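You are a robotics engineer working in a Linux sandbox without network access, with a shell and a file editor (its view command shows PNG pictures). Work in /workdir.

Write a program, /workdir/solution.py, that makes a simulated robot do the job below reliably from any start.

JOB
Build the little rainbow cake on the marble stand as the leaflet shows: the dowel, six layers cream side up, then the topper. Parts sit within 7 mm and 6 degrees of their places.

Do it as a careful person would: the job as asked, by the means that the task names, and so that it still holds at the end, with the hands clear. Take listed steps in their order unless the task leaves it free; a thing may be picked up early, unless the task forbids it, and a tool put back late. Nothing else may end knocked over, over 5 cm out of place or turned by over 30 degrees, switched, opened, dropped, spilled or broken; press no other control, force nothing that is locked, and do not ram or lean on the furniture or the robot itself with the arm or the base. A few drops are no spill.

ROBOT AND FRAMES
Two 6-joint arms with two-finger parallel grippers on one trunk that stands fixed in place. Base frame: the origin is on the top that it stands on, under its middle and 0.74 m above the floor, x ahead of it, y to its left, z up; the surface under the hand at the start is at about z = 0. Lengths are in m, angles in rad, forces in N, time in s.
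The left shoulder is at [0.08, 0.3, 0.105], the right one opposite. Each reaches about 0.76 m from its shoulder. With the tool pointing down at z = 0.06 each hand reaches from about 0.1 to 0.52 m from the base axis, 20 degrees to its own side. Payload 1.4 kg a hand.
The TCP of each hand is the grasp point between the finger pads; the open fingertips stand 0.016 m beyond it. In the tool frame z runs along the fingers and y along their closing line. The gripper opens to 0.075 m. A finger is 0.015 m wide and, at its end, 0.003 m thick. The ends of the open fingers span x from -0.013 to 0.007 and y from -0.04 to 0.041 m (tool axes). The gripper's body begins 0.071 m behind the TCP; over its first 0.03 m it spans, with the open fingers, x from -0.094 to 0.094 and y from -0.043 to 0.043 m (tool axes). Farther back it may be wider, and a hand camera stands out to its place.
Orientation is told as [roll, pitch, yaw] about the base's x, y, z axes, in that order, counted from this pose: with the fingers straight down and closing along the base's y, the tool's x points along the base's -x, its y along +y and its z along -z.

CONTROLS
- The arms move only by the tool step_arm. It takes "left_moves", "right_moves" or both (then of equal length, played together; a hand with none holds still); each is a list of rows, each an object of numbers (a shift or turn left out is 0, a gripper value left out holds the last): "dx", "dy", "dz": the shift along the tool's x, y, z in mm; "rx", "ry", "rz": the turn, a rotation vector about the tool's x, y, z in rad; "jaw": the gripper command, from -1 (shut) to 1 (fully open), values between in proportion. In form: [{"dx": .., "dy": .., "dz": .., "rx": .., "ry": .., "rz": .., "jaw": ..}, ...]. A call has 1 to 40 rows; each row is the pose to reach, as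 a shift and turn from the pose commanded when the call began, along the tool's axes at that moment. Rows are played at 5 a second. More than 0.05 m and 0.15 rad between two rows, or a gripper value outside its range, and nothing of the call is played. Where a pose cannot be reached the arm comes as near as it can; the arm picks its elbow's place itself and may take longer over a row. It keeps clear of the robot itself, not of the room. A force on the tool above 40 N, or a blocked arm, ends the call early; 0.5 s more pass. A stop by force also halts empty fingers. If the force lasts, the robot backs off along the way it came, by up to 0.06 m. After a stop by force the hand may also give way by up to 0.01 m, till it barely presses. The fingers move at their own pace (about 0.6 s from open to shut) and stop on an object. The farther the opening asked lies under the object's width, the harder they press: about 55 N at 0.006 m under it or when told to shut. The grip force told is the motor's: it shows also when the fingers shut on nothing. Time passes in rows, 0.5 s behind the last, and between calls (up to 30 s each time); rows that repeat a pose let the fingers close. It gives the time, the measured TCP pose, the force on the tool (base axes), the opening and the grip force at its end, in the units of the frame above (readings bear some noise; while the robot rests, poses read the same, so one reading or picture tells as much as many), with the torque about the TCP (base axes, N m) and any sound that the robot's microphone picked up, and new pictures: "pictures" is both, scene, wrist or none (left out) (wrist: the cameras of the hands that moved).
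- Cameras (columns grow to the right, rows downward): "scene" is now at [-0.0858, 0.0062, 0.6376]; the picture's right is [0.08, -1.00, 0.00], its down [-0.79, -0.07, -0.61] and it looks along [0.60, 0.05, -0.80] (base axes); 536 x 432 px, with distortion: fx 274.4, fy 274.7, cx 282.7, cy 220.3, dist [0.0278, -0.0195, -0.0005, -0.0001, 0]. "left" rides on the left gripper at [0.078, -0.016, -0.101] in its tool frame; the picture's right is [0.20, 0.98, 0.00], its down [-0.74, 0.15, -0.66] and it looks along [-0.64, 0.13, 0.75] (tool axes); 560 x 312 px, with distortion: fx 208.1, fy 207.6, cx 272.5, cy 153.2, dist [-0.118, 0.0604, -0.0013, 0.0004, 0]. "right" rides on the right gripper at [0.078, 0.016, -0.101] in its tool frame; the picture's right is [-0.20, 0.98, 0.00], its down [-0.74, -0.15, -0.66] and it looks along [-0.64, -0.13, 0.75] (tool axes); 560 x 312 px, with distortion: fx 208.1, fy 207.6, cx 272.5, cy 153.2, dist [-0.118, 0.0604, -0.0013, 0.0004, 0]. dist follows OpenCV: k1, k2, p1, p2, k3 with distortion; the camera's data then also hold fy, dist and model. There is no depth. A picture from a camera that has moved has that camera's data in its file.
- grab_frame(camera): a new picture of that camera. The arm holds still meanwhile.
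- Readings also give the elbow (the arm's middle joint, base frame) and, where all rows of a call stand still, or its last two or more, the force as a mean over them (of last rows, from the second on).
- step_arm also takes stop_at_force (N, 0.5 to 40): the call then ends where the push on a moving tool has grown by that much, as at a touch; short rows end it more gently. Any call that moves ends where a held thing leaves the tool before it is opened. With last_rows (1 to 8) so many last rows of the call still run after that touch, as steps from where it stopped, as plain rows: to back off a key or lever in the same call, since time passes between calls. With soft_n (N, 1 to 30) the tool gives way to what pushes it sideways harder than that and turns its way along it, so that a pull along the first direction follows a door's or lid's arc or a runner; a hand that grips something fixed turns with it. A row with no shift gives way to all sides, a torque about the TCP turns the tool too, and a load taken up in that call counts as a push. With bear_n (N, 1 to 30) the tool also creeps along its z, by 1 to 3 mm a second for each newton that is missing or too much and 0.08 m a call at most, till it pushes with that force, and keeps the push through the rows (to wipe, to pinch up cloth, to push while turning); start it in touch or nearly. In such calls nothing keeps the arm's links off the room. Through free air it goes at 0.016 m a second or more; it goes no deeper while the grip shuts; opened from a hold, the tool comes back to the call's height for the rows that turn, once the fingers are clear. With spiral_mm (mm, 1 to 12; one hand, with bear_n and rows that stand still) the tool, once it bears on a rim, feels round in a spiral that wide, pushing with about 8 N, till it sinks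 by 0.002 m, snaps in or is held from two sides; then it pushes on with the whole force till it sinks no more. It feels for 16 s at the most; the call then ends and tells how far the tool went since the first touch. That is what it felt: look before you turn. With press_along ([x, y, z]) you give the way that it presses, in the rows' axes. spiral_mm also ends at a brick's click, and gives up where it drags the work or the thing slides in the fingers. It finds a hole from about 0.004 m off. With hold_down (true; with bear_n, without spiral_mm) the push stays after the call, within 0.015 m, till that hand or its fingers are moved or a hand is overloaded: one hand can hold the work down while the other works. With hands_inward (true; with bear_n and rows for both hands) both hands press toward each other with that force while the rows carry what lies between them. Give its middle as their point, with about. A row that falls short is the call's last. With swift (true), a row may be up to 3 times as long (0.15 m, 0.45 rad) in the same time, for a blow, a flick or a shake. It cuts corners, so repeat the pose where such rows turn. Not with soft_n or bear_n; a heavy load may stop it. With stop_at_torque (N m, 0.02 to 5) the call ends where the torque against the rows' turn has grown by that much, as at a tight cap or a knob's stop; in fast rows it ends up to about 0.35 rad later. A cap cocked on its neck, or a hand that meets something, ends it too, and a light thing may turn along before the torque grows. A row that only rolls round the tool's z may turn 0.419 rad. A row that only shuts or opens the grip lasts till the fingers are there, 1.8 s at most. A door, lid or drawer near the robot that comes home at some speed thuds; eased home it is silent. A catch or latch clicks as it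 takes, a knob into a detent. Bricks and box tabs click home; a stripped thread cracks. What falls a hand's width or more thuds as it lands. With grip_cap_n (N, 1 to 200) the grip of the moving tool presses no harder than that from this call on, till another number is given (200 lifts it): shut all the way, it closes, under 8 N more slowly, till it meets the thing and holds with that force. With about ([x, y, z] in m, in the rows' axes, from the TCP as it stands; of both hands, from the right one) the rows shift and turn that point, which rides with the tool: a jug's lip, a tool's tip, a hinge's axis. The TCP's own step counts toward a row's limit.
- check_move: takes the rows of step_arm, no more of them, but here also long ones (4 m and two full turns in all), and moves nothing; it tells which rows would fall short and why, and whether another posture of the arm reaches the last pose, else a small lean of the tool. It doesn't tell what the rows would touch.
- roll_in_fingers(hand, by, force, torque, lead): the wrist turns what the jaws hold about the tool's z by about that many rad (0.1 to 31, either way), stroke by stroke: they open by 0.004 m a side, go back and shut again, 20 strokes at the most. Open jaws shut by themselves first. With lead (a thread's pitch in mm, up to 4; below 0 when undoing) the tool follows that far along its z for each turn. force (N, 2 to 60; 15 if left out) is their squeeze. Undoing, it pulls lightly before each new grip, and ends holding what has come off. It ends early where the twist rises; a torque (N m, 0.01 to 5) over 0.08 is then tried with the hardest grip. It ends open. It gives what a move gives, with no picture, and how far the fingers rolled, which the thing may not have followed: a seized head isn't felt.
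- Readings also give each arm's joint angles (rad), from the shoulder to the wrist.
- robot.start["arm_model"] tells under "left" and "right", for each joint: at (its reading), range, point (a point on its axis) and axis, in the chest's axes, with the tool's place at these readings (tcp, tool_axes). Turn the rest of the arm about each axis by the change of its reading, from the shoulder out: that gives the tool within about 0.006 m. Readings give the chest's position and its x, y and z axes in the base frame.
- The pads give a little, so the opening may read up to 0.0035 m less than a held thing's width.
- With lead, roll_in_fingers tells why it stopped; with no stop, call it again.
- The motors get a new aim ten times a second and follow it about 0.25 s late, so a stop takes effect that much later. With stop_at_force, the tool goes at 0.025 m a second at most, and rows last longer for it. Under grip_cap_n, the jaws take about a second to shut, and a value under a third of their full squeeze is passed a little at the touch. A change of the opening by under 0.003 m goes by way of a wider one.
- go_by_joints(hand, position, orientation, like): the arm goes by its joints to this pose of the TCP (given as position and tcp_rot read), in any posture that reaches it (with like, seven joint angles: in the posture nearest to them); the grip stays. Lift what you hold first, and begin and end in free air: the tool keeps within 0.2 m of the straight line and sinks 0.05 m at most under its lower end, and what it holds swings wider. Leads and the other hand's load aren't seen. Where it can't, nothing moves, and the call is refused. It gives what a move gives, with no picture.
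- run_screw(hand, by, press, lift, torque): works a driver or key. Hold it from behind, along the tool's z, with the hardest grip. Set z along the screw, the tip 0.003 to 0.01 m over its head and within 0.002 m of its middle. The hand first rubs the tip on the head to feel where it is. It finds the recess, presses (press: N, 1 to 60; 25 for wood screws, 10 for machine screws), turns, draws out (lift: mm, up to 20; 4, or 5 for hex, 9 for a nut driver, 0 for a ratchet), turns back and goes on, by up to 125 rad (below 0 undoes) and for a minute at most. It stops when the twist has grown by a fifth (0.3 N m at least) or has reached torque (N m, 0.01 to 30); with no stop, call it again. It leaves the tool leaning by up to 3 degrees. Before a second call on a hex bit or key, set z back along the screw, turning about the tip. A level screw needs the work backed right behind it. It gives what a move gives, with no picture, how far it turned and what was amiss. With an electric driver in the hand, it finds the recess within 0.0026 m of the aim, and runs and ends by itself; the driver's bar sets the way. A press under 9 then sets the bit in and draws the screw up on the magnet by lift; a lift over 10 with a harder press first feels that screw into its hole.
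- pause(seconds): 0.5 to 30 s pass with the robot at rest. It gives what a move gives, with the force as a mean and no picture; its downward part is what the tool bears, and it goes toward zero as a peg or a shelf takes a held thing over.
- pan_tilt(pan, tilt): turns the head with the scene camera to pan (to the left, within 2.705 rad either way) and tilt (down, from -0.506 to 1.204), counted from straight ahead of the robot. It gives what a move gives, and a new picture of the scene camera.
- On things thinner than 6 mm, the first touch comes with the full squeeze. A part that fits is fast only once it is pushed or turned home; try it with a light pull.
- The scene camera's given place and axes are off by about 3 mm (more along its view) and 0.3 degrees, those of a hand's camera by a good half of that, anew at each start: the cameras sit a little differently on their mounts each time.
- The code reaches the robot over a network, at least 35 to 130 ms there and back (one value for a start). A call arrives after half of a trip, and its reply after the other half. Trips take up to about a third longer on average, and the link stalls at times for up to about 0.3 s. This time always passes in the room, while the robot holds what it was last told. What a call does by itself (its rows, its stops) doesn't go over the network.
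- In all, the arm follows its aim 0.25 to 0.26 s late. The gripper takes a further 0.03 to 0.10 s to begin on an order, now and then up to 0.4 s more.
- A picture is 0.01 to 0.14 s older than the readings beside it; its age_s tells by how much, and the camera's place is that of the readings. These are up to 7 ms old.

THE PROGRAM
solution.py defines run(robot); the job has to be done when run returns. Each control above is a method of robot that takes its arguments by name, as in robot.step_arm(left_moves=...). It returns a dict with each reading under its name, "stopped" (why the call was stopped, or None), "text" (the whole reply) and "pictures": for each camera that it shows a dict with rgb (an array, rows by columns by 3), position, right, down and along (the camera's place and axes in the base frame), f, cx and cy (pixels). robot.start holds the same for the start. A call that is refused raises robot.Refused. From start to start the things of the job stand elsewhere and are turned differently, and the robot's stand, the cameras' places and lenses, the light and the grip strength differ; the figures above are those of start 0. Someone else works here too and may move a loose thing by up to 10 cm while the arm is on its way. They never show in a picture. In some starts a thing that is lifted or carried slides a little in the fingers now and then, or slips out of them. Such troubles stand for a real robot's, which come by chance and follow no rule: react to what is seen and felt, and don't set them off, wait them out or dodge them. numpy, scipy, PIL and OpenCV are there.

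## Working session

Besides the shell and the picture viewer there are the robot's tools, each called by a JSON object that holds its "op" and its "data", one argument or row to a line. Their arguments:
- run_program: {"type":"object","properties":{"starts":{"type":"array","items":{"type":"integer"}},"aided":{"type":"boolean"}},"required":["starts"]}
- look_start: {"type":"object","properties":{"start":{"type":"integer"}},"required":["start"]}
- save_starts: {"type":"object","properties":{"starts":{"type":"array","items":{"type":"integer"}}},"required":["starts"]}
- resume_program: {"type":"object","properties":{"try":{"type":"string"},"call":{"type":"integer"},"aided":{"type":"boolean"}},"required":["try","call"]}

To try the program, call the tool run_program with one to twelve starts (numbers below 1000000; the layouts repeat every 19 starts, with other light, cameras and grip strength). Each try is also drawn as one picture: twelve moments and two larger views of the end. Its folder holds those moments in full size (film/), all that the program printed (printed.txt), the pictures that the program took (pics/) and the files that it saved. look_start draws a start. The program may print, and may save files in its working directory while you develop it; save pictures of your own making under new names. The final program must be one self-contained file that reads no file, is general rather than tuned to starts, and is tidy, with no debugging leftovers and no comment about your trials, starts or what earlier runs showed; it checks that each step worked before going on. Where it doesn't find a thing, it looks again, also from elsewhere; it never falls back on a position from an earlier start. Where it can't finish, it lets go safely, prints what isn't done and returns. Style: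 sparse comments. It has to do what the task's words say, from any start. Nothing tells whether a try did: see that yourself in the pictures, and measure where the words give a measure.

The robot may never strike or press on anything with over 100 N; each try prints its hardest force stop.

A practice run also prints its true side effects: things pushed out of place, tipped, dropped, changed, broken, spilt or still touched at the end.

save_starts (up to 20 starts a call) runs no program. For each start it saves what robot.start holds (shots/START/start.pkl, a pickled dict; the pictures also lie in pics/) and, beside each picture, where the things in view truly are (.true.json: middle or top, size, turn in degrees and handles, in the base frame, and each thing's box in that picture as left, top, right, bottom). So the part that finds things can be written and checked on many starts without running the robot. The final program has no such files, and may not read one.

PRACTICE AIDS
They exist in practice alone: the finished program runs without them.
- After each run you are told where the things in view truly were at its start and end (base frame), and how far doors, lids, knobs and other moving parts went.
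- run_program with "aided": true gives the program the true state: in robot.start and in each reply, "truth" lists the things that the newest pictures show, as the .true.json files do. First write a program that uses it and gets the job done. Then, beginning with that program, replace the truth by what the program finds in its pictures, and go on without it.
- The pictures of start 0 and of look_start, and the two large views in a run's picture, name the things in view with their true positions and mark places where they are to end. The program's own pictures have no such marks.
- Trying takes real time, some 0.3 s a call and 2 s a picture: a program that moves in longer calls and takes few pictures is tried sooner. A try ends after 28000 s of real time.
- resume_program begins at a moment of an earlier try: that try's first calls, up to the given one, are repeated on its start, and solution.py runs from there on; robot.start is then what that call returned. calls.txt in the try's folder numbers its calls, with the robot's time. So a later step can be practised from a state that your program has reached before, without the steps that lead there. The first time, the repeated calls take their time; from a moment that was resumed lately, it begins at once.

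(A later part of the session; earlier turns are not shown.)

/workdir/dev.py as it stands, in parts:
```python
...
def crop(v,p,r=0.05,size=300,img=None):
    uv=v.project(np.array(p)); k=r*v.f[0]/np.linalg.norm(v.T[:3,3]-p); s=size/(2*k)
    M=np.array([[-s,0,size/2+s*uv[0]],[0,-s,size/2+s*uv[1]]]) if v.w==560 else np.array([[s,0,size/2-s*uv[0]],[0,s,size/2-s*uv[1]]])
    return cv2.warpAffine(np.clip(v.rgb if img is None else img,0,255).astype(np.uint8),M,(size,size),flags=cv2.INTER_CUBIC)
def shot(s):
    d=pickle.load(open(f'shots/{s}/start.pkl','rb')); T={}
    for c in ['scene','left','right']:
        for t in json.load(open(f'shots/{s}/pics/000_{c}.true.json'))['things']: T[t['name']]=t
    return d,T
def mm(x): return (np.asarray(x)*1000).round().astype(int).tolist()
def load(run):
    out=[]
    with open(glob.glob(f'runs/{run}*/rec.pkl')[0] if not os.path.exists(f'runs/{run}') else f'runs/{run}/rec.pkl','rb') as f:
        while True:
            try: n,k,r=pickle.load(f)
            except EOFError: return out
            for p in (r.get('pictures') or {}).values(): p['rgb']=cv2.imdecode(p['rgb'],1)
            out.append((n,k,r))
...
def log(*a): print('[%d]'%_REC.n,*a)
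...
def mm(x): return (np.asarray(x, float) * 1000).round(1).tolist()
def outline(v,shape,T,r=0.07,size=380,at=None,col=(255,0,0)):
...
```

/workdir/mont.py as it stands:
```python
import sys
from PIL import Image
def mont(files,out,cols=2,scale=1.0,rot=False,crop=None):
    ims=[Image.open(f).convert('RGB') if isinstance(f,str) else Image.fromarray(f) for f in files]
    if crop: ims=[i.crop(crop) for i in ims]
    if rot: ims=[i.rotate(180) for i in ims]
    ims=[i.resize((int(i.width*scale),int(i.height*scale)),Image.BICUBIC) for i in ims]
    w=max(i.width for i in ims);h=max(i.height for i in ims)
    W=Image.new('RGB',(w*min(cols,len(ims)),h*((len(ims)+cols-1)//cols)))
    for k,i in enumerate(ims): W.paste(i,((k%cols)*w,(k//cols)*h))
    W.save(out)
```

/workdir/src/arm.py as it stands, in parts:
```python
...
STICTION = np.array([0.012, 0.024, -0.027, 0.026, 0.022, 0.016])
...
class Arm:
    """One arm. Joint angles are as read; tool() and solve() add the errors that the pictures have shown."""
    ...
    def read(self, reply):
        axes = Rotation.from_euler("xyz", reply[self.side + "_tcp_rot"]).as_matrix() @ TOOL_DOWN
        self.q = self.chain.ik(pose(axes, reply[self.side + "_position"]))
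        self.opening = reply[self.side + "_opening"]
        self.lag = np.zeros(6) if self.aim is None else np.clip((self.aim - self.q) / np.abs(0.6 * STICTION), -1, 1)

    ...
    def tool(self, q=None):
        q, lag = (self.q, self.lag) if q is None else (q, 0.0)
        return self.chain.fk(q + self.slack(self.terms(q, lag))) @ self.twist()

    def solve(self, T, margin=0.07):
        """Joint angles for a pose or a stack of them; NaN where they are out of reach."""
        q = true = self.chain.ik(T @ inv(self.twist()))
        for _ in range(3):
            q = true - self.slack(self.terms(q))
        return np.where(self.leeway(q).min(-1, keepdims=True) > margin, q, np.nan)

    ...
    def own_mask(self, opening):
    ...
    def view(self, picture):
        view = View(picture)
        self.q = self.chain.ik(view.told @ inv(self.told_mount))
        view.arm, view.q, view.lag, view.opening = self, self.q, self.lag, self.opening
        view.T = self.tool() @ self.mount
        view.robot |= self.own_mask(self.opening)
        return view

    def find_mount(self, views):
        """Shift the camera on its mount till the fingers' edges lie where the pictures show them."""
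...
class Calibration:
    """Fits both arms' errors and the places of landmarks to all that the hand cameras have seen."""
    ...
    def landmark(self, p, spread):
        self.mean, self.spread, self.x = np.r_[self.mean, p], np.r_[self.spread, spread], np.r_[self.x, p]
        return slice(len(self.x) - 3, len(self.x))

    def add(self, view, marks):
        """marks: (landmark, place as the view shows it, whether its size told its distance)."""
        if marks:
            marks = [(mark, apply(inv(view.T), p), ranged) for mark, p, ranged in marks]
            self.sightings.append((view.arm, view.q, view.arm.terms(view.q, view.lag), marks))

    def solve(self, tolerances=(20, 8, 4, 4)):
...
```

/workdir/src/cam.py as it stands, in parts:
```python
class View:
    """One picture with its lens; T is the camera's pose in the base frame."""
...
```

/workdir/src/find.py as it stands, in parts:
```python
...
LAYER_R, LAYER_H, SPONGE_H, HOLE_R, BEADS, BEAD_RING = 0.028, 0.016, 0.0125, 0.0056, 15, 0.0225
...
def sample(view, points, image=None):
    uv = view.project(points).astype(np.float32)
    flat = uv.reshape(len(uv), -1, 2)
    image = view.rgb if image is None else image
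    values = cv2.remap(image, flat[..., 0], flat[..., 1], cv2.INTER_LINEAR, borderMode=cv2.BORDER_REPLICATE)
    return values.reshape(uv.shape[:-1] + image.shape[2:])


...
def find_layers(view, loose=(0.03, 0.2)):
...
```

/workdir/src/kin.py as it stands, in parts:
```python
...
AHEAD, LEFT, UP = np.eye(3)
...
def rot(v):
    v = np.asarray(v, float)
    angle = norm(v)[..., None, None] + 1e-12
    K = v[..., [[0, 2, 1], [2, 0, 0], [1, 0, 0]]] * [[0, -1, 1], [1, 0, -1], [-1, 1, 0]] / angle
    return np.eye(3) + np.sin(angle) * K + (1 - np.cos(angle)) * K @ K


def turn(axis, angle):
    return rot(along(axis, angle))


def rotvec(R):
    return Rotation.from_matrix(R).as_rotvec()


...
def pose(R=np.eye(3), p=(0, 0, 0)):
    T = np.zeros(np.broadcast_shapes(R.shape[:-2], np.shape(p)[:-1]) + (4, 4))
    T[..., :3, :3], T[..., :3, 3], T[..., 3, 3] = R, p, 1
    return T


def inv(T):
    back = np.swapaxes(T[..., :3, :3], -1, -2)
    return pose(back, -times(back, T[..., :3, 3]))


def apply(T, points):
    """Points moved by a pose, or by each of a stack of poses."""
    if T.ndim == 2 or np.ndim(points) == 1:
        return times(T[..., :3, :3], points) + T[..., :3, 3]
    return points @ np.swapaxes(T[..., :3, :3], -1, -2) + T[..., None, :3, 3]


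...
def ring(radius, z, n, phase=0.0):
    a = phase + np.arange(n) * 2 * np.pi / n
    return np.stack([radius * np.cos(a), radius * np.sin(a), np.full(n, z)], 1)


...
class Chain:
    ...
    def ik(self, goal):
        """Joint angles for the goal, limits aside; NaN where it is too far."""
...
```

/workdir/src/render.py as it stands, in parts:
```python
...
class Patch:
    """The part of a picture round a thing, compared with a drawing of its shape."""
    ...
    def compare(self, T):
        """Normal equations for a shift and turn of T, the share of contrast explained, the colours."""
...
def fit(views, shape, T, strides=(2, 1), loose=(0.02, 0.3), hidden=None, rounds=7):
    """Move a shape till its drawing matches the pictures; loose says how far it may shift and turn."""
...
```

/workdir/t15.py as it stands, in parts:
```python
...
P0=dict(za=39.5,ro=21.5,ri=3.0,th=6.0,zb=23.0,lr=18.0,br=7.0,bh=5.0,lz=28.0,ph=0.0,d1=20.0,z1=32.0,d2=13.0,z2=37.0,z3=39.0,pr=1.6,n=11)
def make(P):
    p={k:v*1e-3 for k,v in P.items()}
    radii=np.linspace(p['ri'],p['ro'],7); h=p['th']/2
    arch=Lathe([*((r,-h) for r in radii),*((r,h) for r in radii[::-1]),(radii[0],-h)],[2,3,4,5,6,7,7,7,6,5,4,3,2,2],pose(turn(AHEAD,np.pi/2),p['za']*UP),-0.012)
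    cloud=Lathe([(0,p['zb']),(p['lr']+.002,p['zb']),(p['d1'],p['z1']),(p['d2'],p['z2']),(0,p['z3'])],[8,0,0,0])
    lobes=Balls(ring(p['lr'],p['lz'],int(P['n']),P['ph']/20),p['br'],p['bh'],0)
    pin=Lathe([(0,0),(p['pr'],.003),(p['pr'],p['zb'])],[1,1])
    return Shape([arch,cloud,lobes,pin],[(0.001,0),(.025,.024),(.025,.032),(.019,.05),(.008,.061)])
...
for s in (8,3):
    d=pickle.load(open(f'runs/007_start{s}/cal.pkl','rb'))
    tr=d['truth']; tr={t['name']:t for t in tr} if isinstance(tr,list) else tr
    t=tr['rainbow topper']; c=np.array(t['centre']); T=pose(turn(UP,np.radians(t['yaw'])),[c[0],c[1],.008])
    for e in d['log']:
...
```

View /workdir/v/a.png

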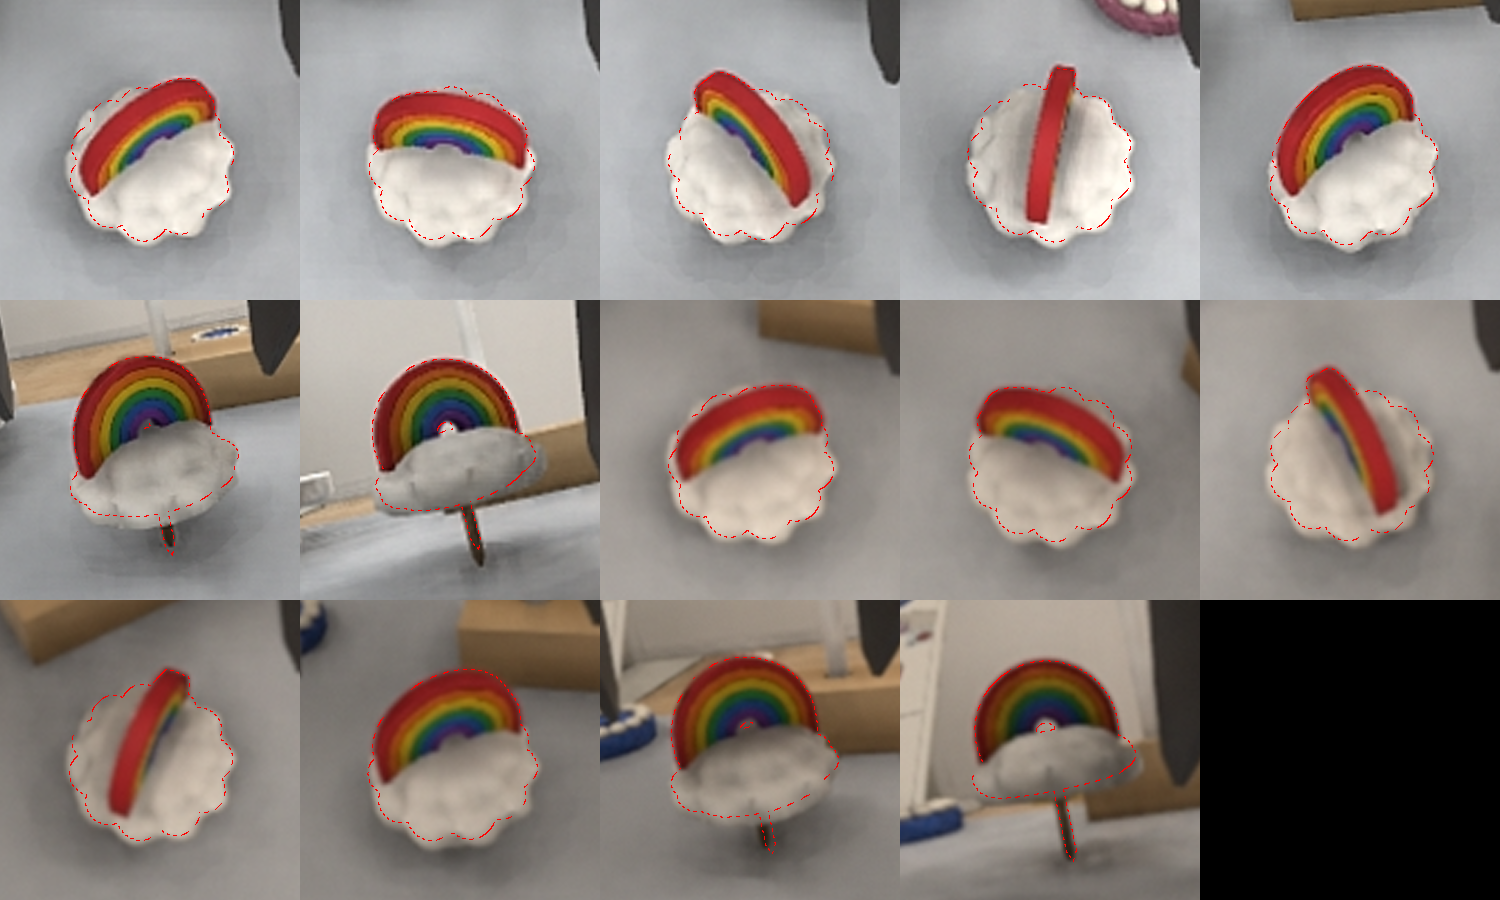

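```bash
cd /workdir && sed -i '1i import os; os.environ["OMP_NUM_THREADS"]=os.environ["OPENBLAS_NUM_THREADS"]="1"; import cv2; cv2.setNumThreads(1)' dev.py && cat > t16.py <<'E'
src=open('t15.py').read(); exec(src[:src.index('data=[]')])
data=[]
for s in (8,3):
    d=pickle.load(open(f'runs/007_start{s}/cal.pkl','rb'))
    tr=d['truth']; tr={t['name']:t for t in tr} if isinstance(tr,list) else tr
    st=shot(s)[0]; arms=[Arm('left',st),Arm('right',st)]; arm=arms[1]; cal=Calibration(arms)
    marks={n.split()[0]:cal.landmark(np.array(t['centre'])+.0043*UP,[.0005]*3) for n,t in tr.items() if 'layer' in n}
    vs=[]
    for e in d['log']:
        if e['side']=='right' and e['pic'] is not None:
            v=arm.view(e['pic']); cmd=np.array(e['cmd']); aim=cmd if cmd.ndim==1 else arm.chain.ik(cmd)
            v.lag=np.clip((aim-v.q)/np.abs(.6*STICTION),-1,1); v.tag=e['tag']; vs.append(v)
    arm.find_mount(vs[:5])
    for v in vs: cal.add(v,[(marks[n],apply(f.T,SPONGE_H*UP),True) for n,f in find_layers(v).items() if f.match>.85 and n in marks])
    cal.solve((200,50,20,10,5,5,4))
    t=tr['rainbow topper']; c=np.array(t['centre']); T=pose(turn(UP,np.radians(t['yaw'])),[c[0],c[1],.008])
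    for v in vs:
        if v.tag=='top':
            arm.q,arm.lag=v.q,v.lag; v.T=arm.tool()@arm.mount; v.robot=arm.own_mask(.075)
            f=fit([v],make(P0),T,(2,1),(.003,.002)); data.append([v,f.T,T]); print(s,mm(f.p-T[:3,3]),mm(rotvec((f.T@inv(T))[:3,:3])),round(f.match,3))
patches=[Patch(v,make(P0),T,1) for v,T,_ in data]
prior=np.diag(np.r_[np.ones(3)/.0004,np.ones(3)/.002]**2)
def score(P,keep=False):
    sh=make(P); out=[]
    for d,p in zip(data,patches):
        T=d[1]; H,g,m,_=p.compare(T)
        gone=np.r_[T[:3,3]-d[2][:3,3],rotvec(T[:3,:3]@d[2][:3,:3].T)]
        st=np.linalg.solve(H+prior,g-prior@gone); T=pose(rot(st[3:])@T[:3,:3],T[:3,3]+st[:3])
        out.append(p.compare(T)[2])
        if keep: d[1]=T
    return np.mean(out)
P=dict(P0)
for rnd,h in enumerate((1.5,1,1,.7,.7,.5,.5,.3)):
    for k in P:
        if k=='n': continue
        s0=score(P,True); hh=h*(.3 if k in('pr','ro','th') else 1)
        a,b=score({**P,k:P[k]-hh}),score({**P,k:P[k]+hh})
        cur=a+b-2*s0; P[k]+=float(np.clip((a-b)/(2*cur),-1,1)*hh if cur<0 else hh*np.sign(b-a))
    print(round(score(P,True),4),{k:round(v,1) for k,v in P.items()},flush=True)
for v,T,T0 in data:
    f=fit([v],make(P),T,(1,),(.02,.2)); print(mm(T[:3,3]-T0[:3,3]),mm(f.p-T0[:3,3]),mm(rotvec((f.T@inv(T0))[:3,:3])),round(f.match,3))
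mont([outline(v,make(P),T,.045,300) for v,T,_ in data],'v/a.png',5)
E
time python3 t16.py | tail -24
```

```text
3 [-2.8, 0.7, 2.6] [-4.7, -0.6, 1.7] 0.754
3 [1.3, 1.2, 1.3] [-3.8, 1.8, -3.0] 0.848
0.8081 {'za': 39.5, 'ro': 21.5, 'ri': 3.0, 'th': 6.0, 'zb': 23.0, 'lr': 18.0, 'br': 7.0, 'bh': 5.0, 'lz': 28.0, 'ph': 0.0, 'd1': 20.0, 'z1': 32.0, 'd2': 13.0, 'z2': 37.0, 'z3': 39.0, 'pr': 1.6, 'n': 11}
0.8081 {'za': 39.5, 'ro': 21.5, 'ri': 3.0, 'th': 6.0, 'zb': 23.0, 'lr': 18.0, 'br': 7.0, 'bh': 5.0, 'lz': 28.0, 'ph': 0.0, 'd1': 20.0, 'z1': 32.0, 'd2': 13.0, 'z2': 37.0, 'z3': 39.0, 'pr': 1.6, 'n': 11}
0.8079 {'za': 39.5, 'ro': 21.5, 'ri': 3.0, 'th': 6.0, 'zb': 23.0, 'lr': 18.0, 'br': 7.0, 'bh': 5.0, 'lz': 28.0, 'ph': 0.0, 'd1': 20.0, 'z1': 32.0, 'd2': 13.0, 'z2': 37.0, 'z3': 39.0, 'pr': 1.6, 'n': 11}
0.8078 {'za': 39.5, 'ro': 21.5, 'ri': 3.0, 'th': 6.0, 'zb': 23.0, 'lr': 18.0, 'br': 7.0, 'bh': 5.0, 'lz': 28.0, 'ph': 0.0, 'd1': 20.0, 'z1': 32.0, 'd2': 13.0, 'z2': 37.0, 'z3': 39.0, 'pr': 1.6, 'n': 11}
0.808 {'za': 39.5, 'ro': 21.5, 'ri': 3.0, 'th': 6.0, 'zb': 23.0, 'lr': 18.0, 'br': 7.0, 'bh': 5.0, 'lz': 28.0, 'ph': 0.0, 'd1': 20.0, 'z1': 32.0, 'd2': 13.0, 'z2': 37.0, 'z3': 39.0, 'pr': 1.6, 'n': 11}
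0.808 {'za': 39.5, 'ro': 21.5, 'ri': 3.0, 'th': 6.0, 'zb': 23.0, 'lr': 18.0, 'br': 7.0, 'bh': 5.0, 'lz': 28.0, 'ph': 0.0, 'd1': 20.0, 'z1': 32.0, 'd2': 13.0, 'z2': 37.0, 'z3': 39.0, 'pr': 1.6, 'n': 11}
0.8079 {'za': 39.5, 'ro': 21.5, 'ri': 3.0, 'th': 6.0, 'zb': 23.0, 'lr': 18.0, 'br': 7.0, 'bh': 5.0, 'lz': 28.0, 'ph': 0.0, 'd1': 20.0, 'z1': 32.0, 'd2': 13.0, 'z2': 37.0, 'z3': 39.0, 'pr': 1.6, 'n': 11}
0.808 {'za': 39.5, 'ro': 21.5, 'ri': 3.0, 'th': 6.0, 'zb': 23.0, 'lr': 18.0, 'br': 7.0, 'bh': 5.0, 'lz': 28.0, 'ph': 0.0, 'd1': 20.0, 'z1': 32.0, 'd2': 13.0, 'z2': 37.0, 'z3': 39.0, 'pr': 1.6, 'n': 11}
[-2.1, 0.7, 0.9] [-2.4, -0.0, 1.6] [-21.9, -5.0, 5.1] 0.826
[-1.8, 1.9, 1.0] [-1.8, 1.4, 1.4] [-10.2, -6.5, 13.2] 0.825
[-1.9, 2.7, 1.4] [-1.8, 2.5, 1.6] [-4.9, -5.5, 1.6] 0.806
[-3.2, 0.7, -0.8] [-1.8, -0.4, 0.8] [-49.5, -58.1, -1.8] 0.757
[-3.4, -0.0, -0.1] [-2.8, -0.4, 1.8] [-9.1, -59.1, 1.3] 0.774
[-1.7, 0.8, -0.2] [-6.1, -1.1, 0.0] [-39.3, 80.2, -4.4] 0.743
[-0.6, 1.6, -1.3] [-3.7, -0.1, -1.3] [-59.0, 82.2, -99.2] 0.879
[0.2, 1.1, 0.1] [0.3, 1.1, -0.0] [-4.0, -2.7, 2.8] 0.845
[-0.2, 1.2, 0.1] [-0.3, 1.9, 0.4] [20.7, -0.4, 13.3] 0.858
[-1.0, 1.7, 0.1] [-1.1, 2.3, -0.4] [7.7, -0.7, 10.6] 0.822
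[-0.7, -0.0, -0.0] [0.4, -1.0, 0.9] [-34.7, -40.4, -10.2] 0.829
[-1.3, 0.0, 0.3] [-1.1, 0.6, 2.6] [24.1, -50.4, 16.5] 0.816
[-0.5, 1.3, 2.2] [-3.5, -1.6, 2.3] [-75.1, 51.2, -12.1] 0.797
[0.7, 1.0, 1.3] [-5.9, -1.9, 1.8] [-83.5, 159.6, -104.5] 0.921
real	3m35.013s
user	3m31.860s
sys	0m0.926s
```

View /workdir/v/a.png

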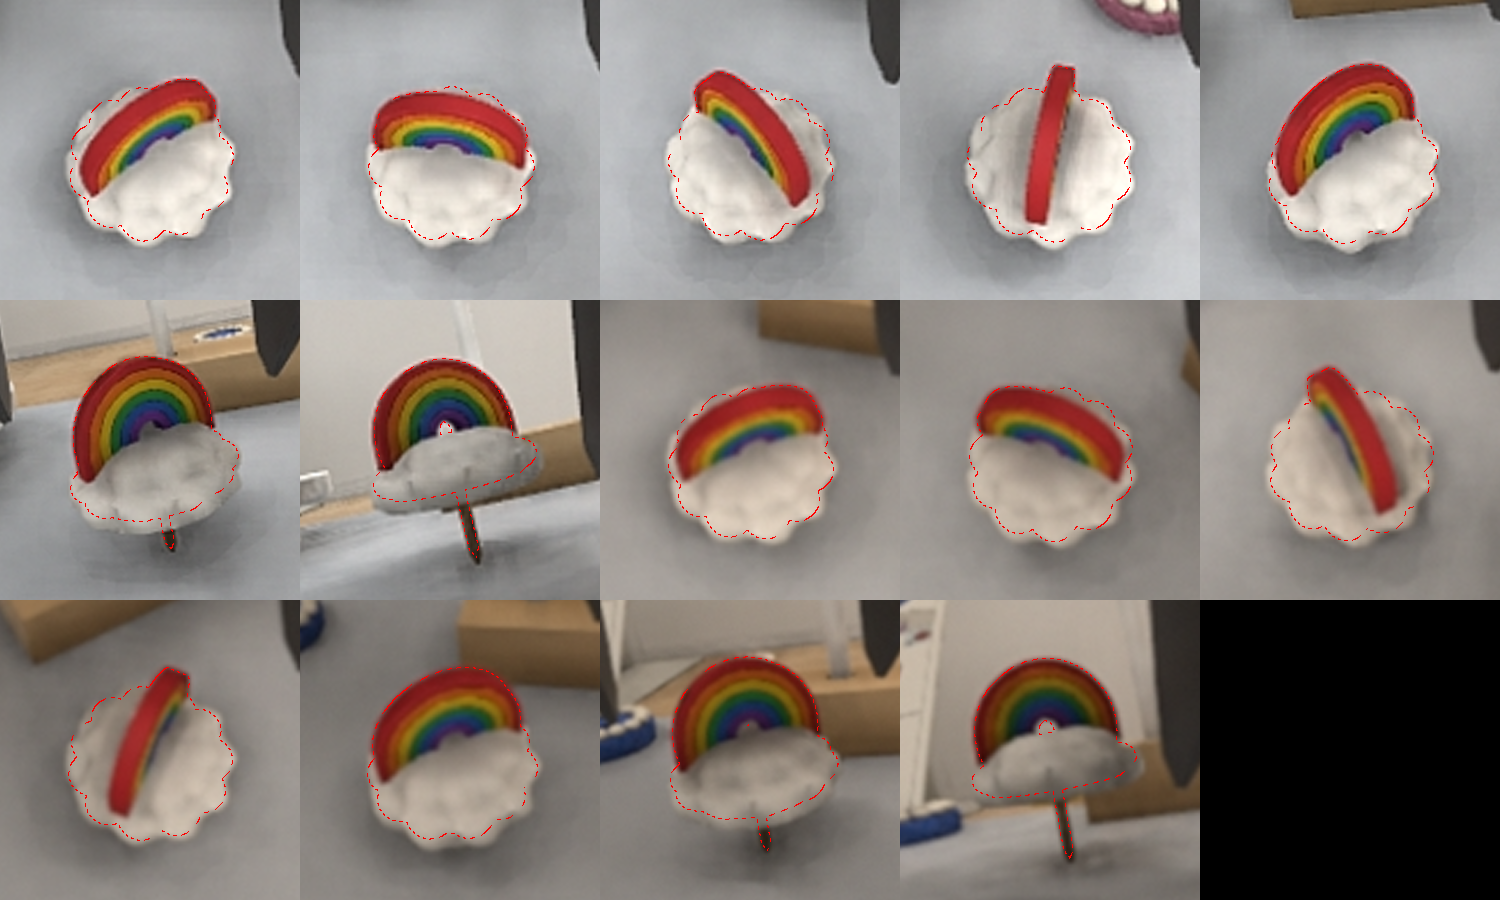

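```bash
cd /workdir && sed -i 's/T=d\[1\]; H,g,m,_=p.compare(T)/p.shape=sh; T=d[1]; H,g,m,_=p.compare(T)/; s/^P=dict(P0)/P=dict(P0,zb=21.5,lz=26,z1=31)/' t16.py && time python3 t16.py | tail -18
```

```text
0.8947 {'za': 39.7, 'ro': 21.8, 'ri': 4.3, 'th': 5.5, 'zb': 22.9, 'lr': 14.5, 'br': 2.8, 'bh': 3.5, 'lz': 26.9, 'ph': 1.5, 'd1': 21.1, 'z1': 33.4, 'd2': 13.7, 'z2': 38.9, 'z3': 40.3, 'pr': 1.8, 'n': 11}
0.8952 {'za': 39.8, 'ro': 21.8, 'ri': 4.3, 'th': 5.5, 'zb': 23.3, 'lr': 14.7, 'br': 2.9, 'bh': 3.4, 'lz': 27.4, 'ph': 1.5, 'd1': 21.1, 'z1': 33.4, 'd2': 13.9, 'z2': 38.9, 'z3': 40.4, 'pr': 1.6, 'n': 11}
0.8953 {'za': 39.9, 'ro': 21.8, 'ri': 4.3, 'th': 5.5, 'zb': 23.5, 'lr': 14.8, 'br': 2.9, 'bh': 3.4, 'lz': 27.4, 'ph': 1.5, 'd1': 21.0, 'z1': 33.4, 'd2': 13.8, 'z2': 39.0, 'z3': 40.5, 'pr': 1.7, 'n': 11}
0.8951 {'za': 39.9, 'ro': 21.8, 'ri': 4.3, 'th': 5.5, 'zb': 23.5, 'lr': 14.8, 'br': 2.9, 'bh': 3.4, 'lz': 27.4, 'ph': 1.5, 'd1': 21.0, 'z1': 33.6, 'd2': 13.8, 'z2': 39.0, 'z3': 40.5, 'pr': 1.6, 'n': 11}
[-2.6, 0.5, 1.1] [-3.7, -1.7, 2.0] [-52.6, 5.0, -6.0] 0.891
[-2.3, 1.5, 0.6] [-2.3, -0.7, 0.6] [-56.2, 0.4, -12.1] 0.917
[-2.3, 1.5, 2.5] [-3.5, 0.8, 3.1] [-9.7, 25.9, -4.9] 0.889
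[-3.8, 0.9, -0.3] [-2.2, -4.2, 1.8] [-145.5, -70.7, -9.3] 0.846
[-3.9, -0.4, -0.5] [-6.4, -0.8, 0.2] [-9.7, 33.4, 15.4] 0.876
[-3.2, 0.4, -0.7] [-6.9, -1.4, -0.3] [-34.8, 42.8, 26.2] 0.832
[-2.5, 1.1, -2.5] [-4.9, 0.2, -2.7] [-20.6, 17.5, -2.1] 0.92
[0.0, 0.7, -0.7] [1.0, -1.6, -1.7] [-61.4, -10.9, -16.7] 0.915
[-0.8, 0.7, -0.0] [-1.2, 0.1, -0.8] [-22.8, 15.9, -5.7] 0.938
[-1.0, 0.5, 1.1] [-1.8, 0.4, 1.3] [0.3, 18.3, -4.1] 0.887
[-1.4, 0.1, 0.5] [-0.3, -4.8, 1.2] [-119.6, -41.0, -25.0] 0.85
[-1.6, -0.4, -0.4] [-2.1, -1.3, -0.6] [-26.9, 13.0, 2.8] 0.907
[-1.7, 1.0, 1.5] [-2.4, 0.0, 1.7] [-23.1, -3.5, 10.7] 0.868
[0.7, 0.9, 0.5] [-2.6, -0.4, 0.5] [-33.6, 78.2, -17.9] 0.95
real	3m18.856s
user	3m14.376s
sys	0m0.743s
```

View /workdir/v/a.png

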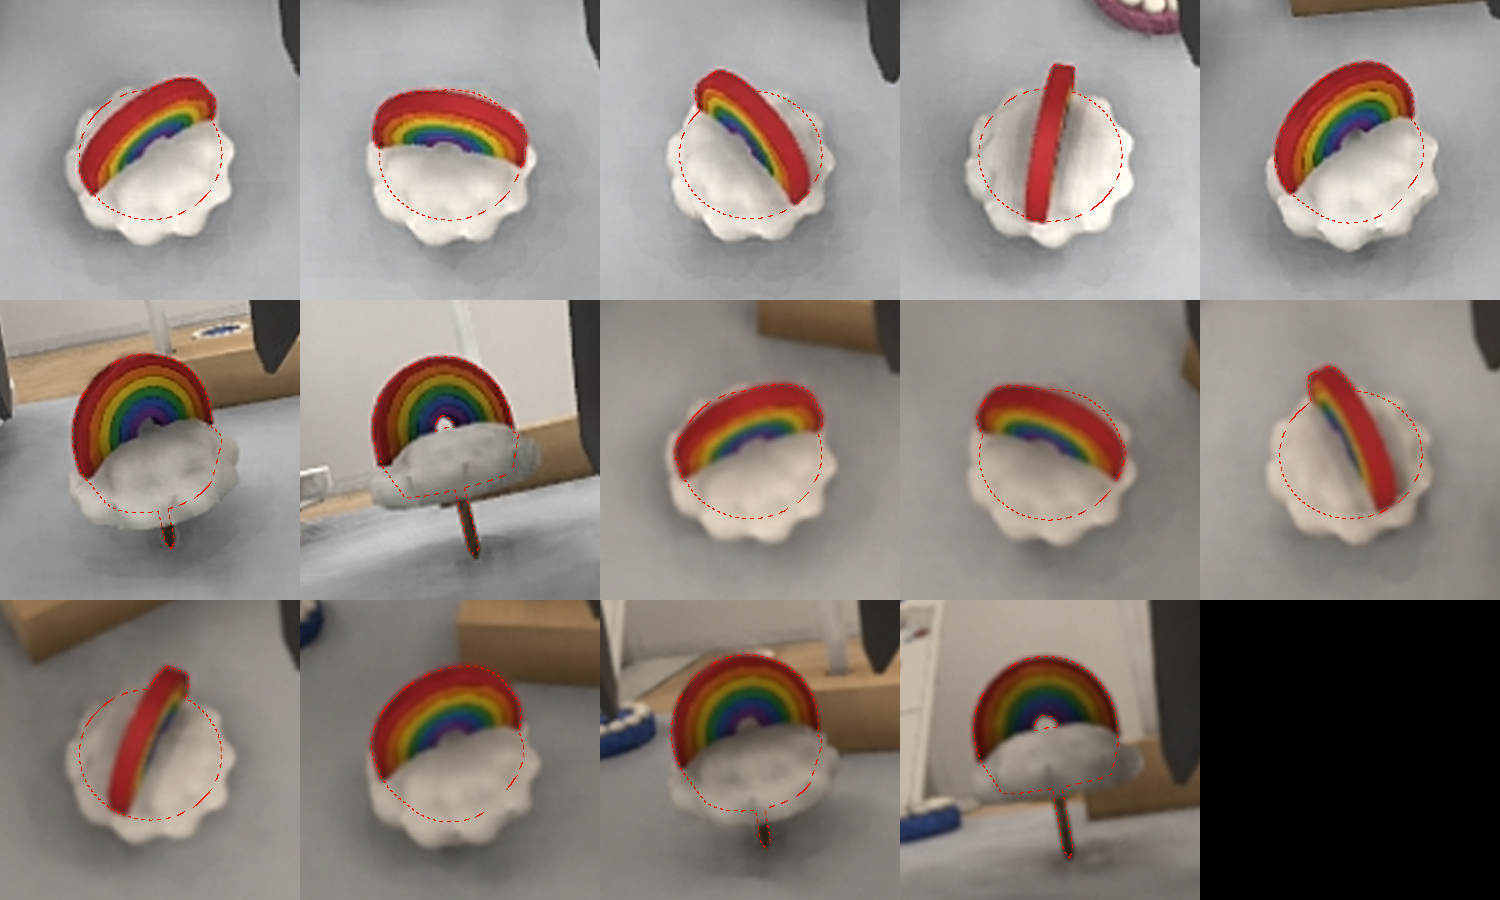

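```bash
cd /workdir && python3 - <<'E'
s=open('t16.py').read()
s=s.replace("out.append(p.compare(T)[2])","p.compare(T); S=np.array(np.gradient(p.rgb,axis=(0,1))); G=np.array(np.gradient(p.drawn,axis=(0,1))); f=lambda X:np.sqrt((X**2).sum((0,-1))+4); out.append((f(S)-f(S-G))[p.use].sum()/f(S).sum())")
s=s.replace("P=dict(P0,zb=21.5,lz=26,z1=31)","P=dict(P0,za=39.4,ro=21.7,ri=4.3,th=5.5,zb=22.5,lr=19,br=6.2,lz=26.5,z1=32,d1=21,d2=13.8,z2=38.4,z3=40,rb=21.5)")
open('t16.py','w').write(s)
s=open('t15.py').read()
s=s.replace("p['lr']+.002","p['rb']").replace("pr=1.6,","pr=1.6,rb=21,")
open('t15.py','w').write(s)
E
time python3 t16.py | tail -17
```

```text
0.3387 {'za': 40.1, 'ro': 22.0, 'ri': 4.3, 'th': 5.5, 'zb': 22.9, 'lr': 14.2, 'br': 4.5, 'bh': 3.6, 'lz': 24.8, 'ph': -0.1, 'd1': 21.1, 'z1': 33.2, 'd2': 14.8, 'z2': 39.1, 'z3': 40.9, 'pr': 1.8, 'rb': 23.6, 'n': 11}
0.3389 {'za': 40.1, 'ro': 22.0, 'ri': 4.3, 'th': 5.6, 'zb': 23.0, 'lr': 14.0, 'br': 5.0, 'bh': 3.5, 'lz': 24.7, 'ph': -0.6, 'd1': 21.2, 'z1': 33.4, 'd2': 14.8, 'z2': 39.1, 'z3': 41.0, 'pr': 1.6, 'rb': 23.6, 'n': 11}
0.3391 {'za': 40.1, 'ro': 22.0, 'ri': 4.4, 'th': 5.6, 'zb': 23.1, 'lr': 14.1, 'br': 5.2, 'bh': 3.2, 'lz': 24.6, 'ph': -0.3, 'd1': 21.2, 'z1': 33.7, 'd2': 14.5, 'z2': 39.1, 'z3': 41.0, 'pr': 1.7, 'rb': 23.8, 'n': 11}
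[-2.1, 0.7, -0.2] [-2.1, 0.5, 0.2] [-7.6, -6.2, 5.9] 0.862
[-1.9, 2.1, -0.7] [-2.6, 2.4, -2.2] [-8.6, 28.0, 4.1] 0.878
[-2.3, 2.6, 0.8] [-4.2, 4.4, 0.5] [40.5, 48.6, -1.7] 0.845
[-3.4, 0.9, -0.8] [0.1, -2.4, 4.1] [-136.1, -134.5, 9.7] 0.786
[-1.9, -0.1, -2.7] [-2.0, -0.7, -3.7] [-18.2, 20.5, 4.6] 0.83
[-0.9, 0.8, -1.7] [-4.8, -1.2, -1.5] [-43.3, 68.5, 15.8] 0.848
[-2.1, 1.2, -3.0] [3.0, 2.6, -2.7] [21.4, -127.1, -21.6] 0.87
[0.6, 1.0, -1.7] [1.0, 1.3, -4.0] [-1.3, 16.9, 1.3] 0.884
[-0.4, 1.5, -1.5] [-0.8, 2.4, -3.2] [4.3, 19.7, -0.4] 0.905
[-1.2, 1.6, -0.4] [-3.2, 4.5, -0.7] [70.5, 52.1, 2.8] 0.86
[-0.8, -0.0, -0.4] [1.9, -2.1, 4.2] [-86.8, -107.4, 2.0] 0.803
[0.2, 0.3, -2.4] [0.7, -0.2, -4.1] [-23.7, 21.9, 0.3] 0.862
[1.5, 1.8, 0.4] [-3.0, -2.0, 0.7] [-88.2, 77.3, 4.6] 0.861
[-0.3, 0.8, -0.2] [6.7, 2.8, 0.4] [27.1, -120.4, -90.5] 0.928
real	3m34.490s
user	3m32.694s
sys	0m0.859s
```

View /workdir/v/a.png

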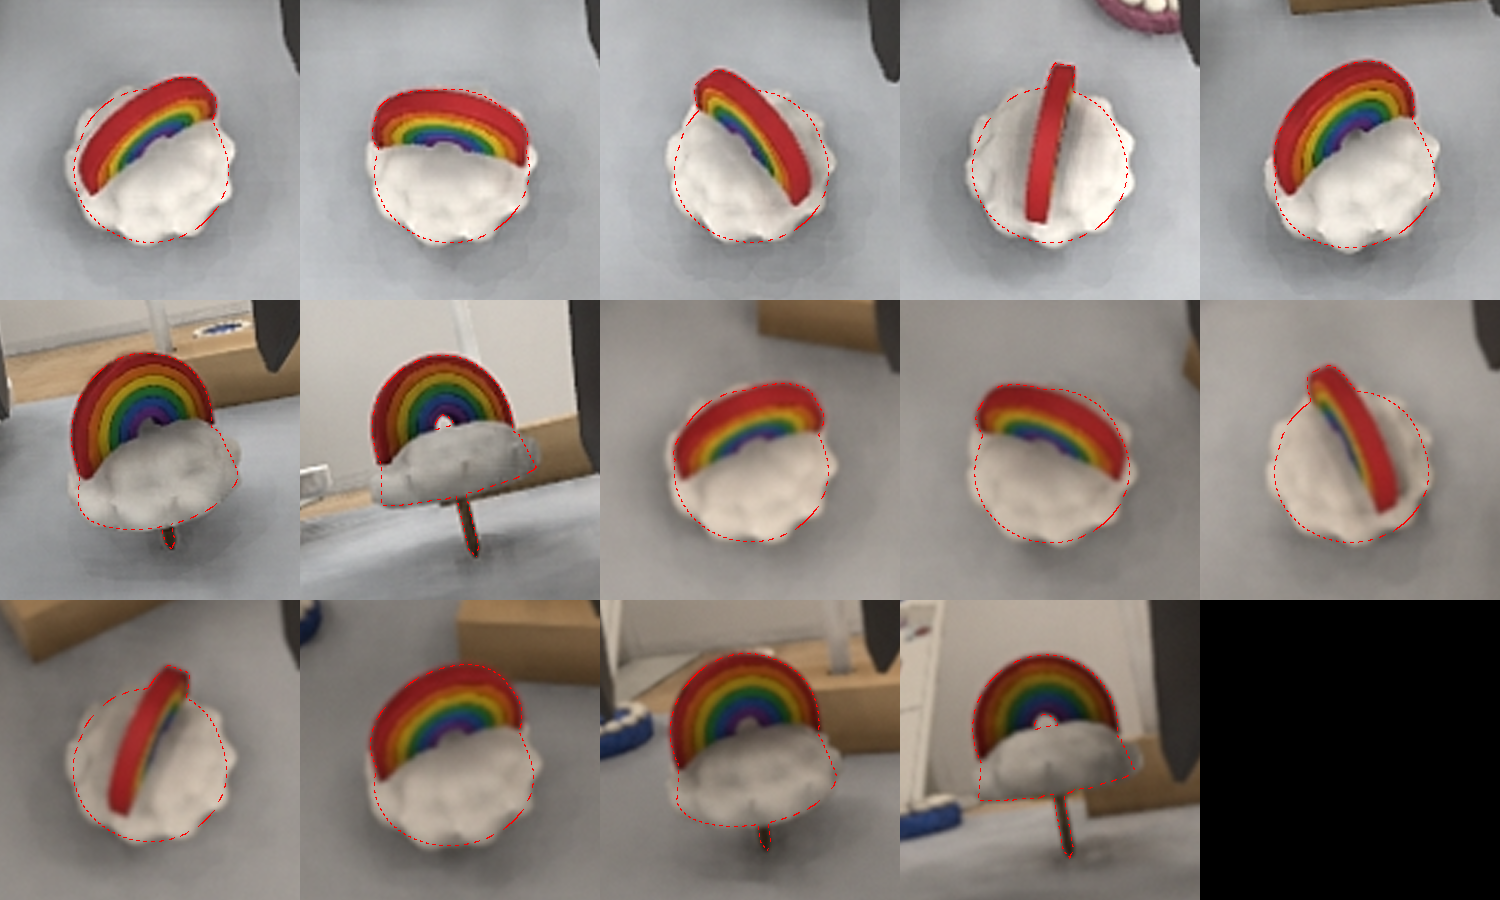

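```bash
cd /workdir && cat > t17.py <<'E'
exec(open('dev.py').read())
ims=[]
for s in range(20):
    d,T=shot(s); v=View(d['pictures']['scene']); c=np.array(T['rainbow topper']['centre'])
    ims.append(crop(v,c,.08,240))
    b=np.median(sample(v,np.array(T['marble cake stand']['centre'])*[1,1,0]+ring(.12,.008,30)).reshape(-1,3),0)
    px=sample(v,c+np.vstack([ring(r,0,12) for r in (.005,.012,.018)])).reshape(-1,3); w=px[np.argsort(px.min(1))[-8:]].mean(0)
    wd=np.median(sample(v,ring(.05,0,20)+[.6,-.4,0]).reshape(-1,3),0)
    print(s,b.round(),w.round(),wd.round(),[round(float(np.log(x[0]/x[2])),2) for x in (b,w,wd)])
mont(ims,'v/a.png',7)
E
python3 t17.py
```

```text
0 [151. 144. 143.] [198. 182. 172.] [56. 52. 51.] [0.05, 0.14, 0.09]
1 [165. 164. 156.] [208. 198. 180.] [57. 54. 50.] [0.06, 0.14, 0.12]
2 [153. 158. 151.] [199. 198. 181.] [62. 63. 60.] [0.01, 0.09, 0.03]
3 [109. 104.  98.] [144. 134. 123.] [41. 37. 34.] [0.11, 0.16, 0.19]
4 [146. 147. 144.] [170. 164. 150.] [60. 57. 55.] [0.02, 0.13, 0.08]
5 [158. 153. 150.] [193. 182. 170.] [58. 54. 52.] [0.05, 0.13, 0.11]
6 [124. 117. 116.] [159. 150. 142.] [43. 41. 39.] [0.07, 0.12, 0.1]
7 [174. 160. 158.] [221. 194. 182.] [68. 59. 56.] [0.1, 0.2, 0.19]
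8 [156. 154. 151.] [214. 204. 191.] [65. 64. 61.] [0.03, 0.11, 0.06]
9 [136. 132. 125.] [173. 163. 148.] [59. 55. 48.] [0.09, 0.16, 0.19]
10 [167. 151. 120.] [203. 193. 188.] [59. 52. 51.] [0.33, 0.08, 0.16]
11 [138. 131. 126.] [166. 151. 137.] [51. 44. 38.] [0.09, 0.19, 0.28]
12 [139. 137. 136.] [154. 136. 128.] [54. 50. 48.] [0.02, 0.18, 0.13]
13 [127. 120. 116.] [172. 161. 150.] [48. 43. 38.] [0.09, 0.14, 0.23]
14 [158. 149. 144.] [199. 188. 171.] [67. 63. 59.] [0.09, 0.15, 0.13]
15 [128. 135. 142.] [166. 168. 168.] [59. 57. 56.] [-0.1, -0.01, 0.06]
16 [139. 142. 143.] [190. 186. 177.] [56. 57. 53.] [-0.03, 0.07, 0.06]
17 [156. 154. 150.] [161. 149. 138.] [62. 59. 57.] [0.04, 0.16, 0.08]
18 [127. 121. 115.] [157. 144. 128.] [57. 48. 40.] [0.1, 0.2, 0.36]
19 [123. 126. 125.] [160. 156. 149.] [47. 46. 45.] [-0.02, 0.07, 0.05]
```

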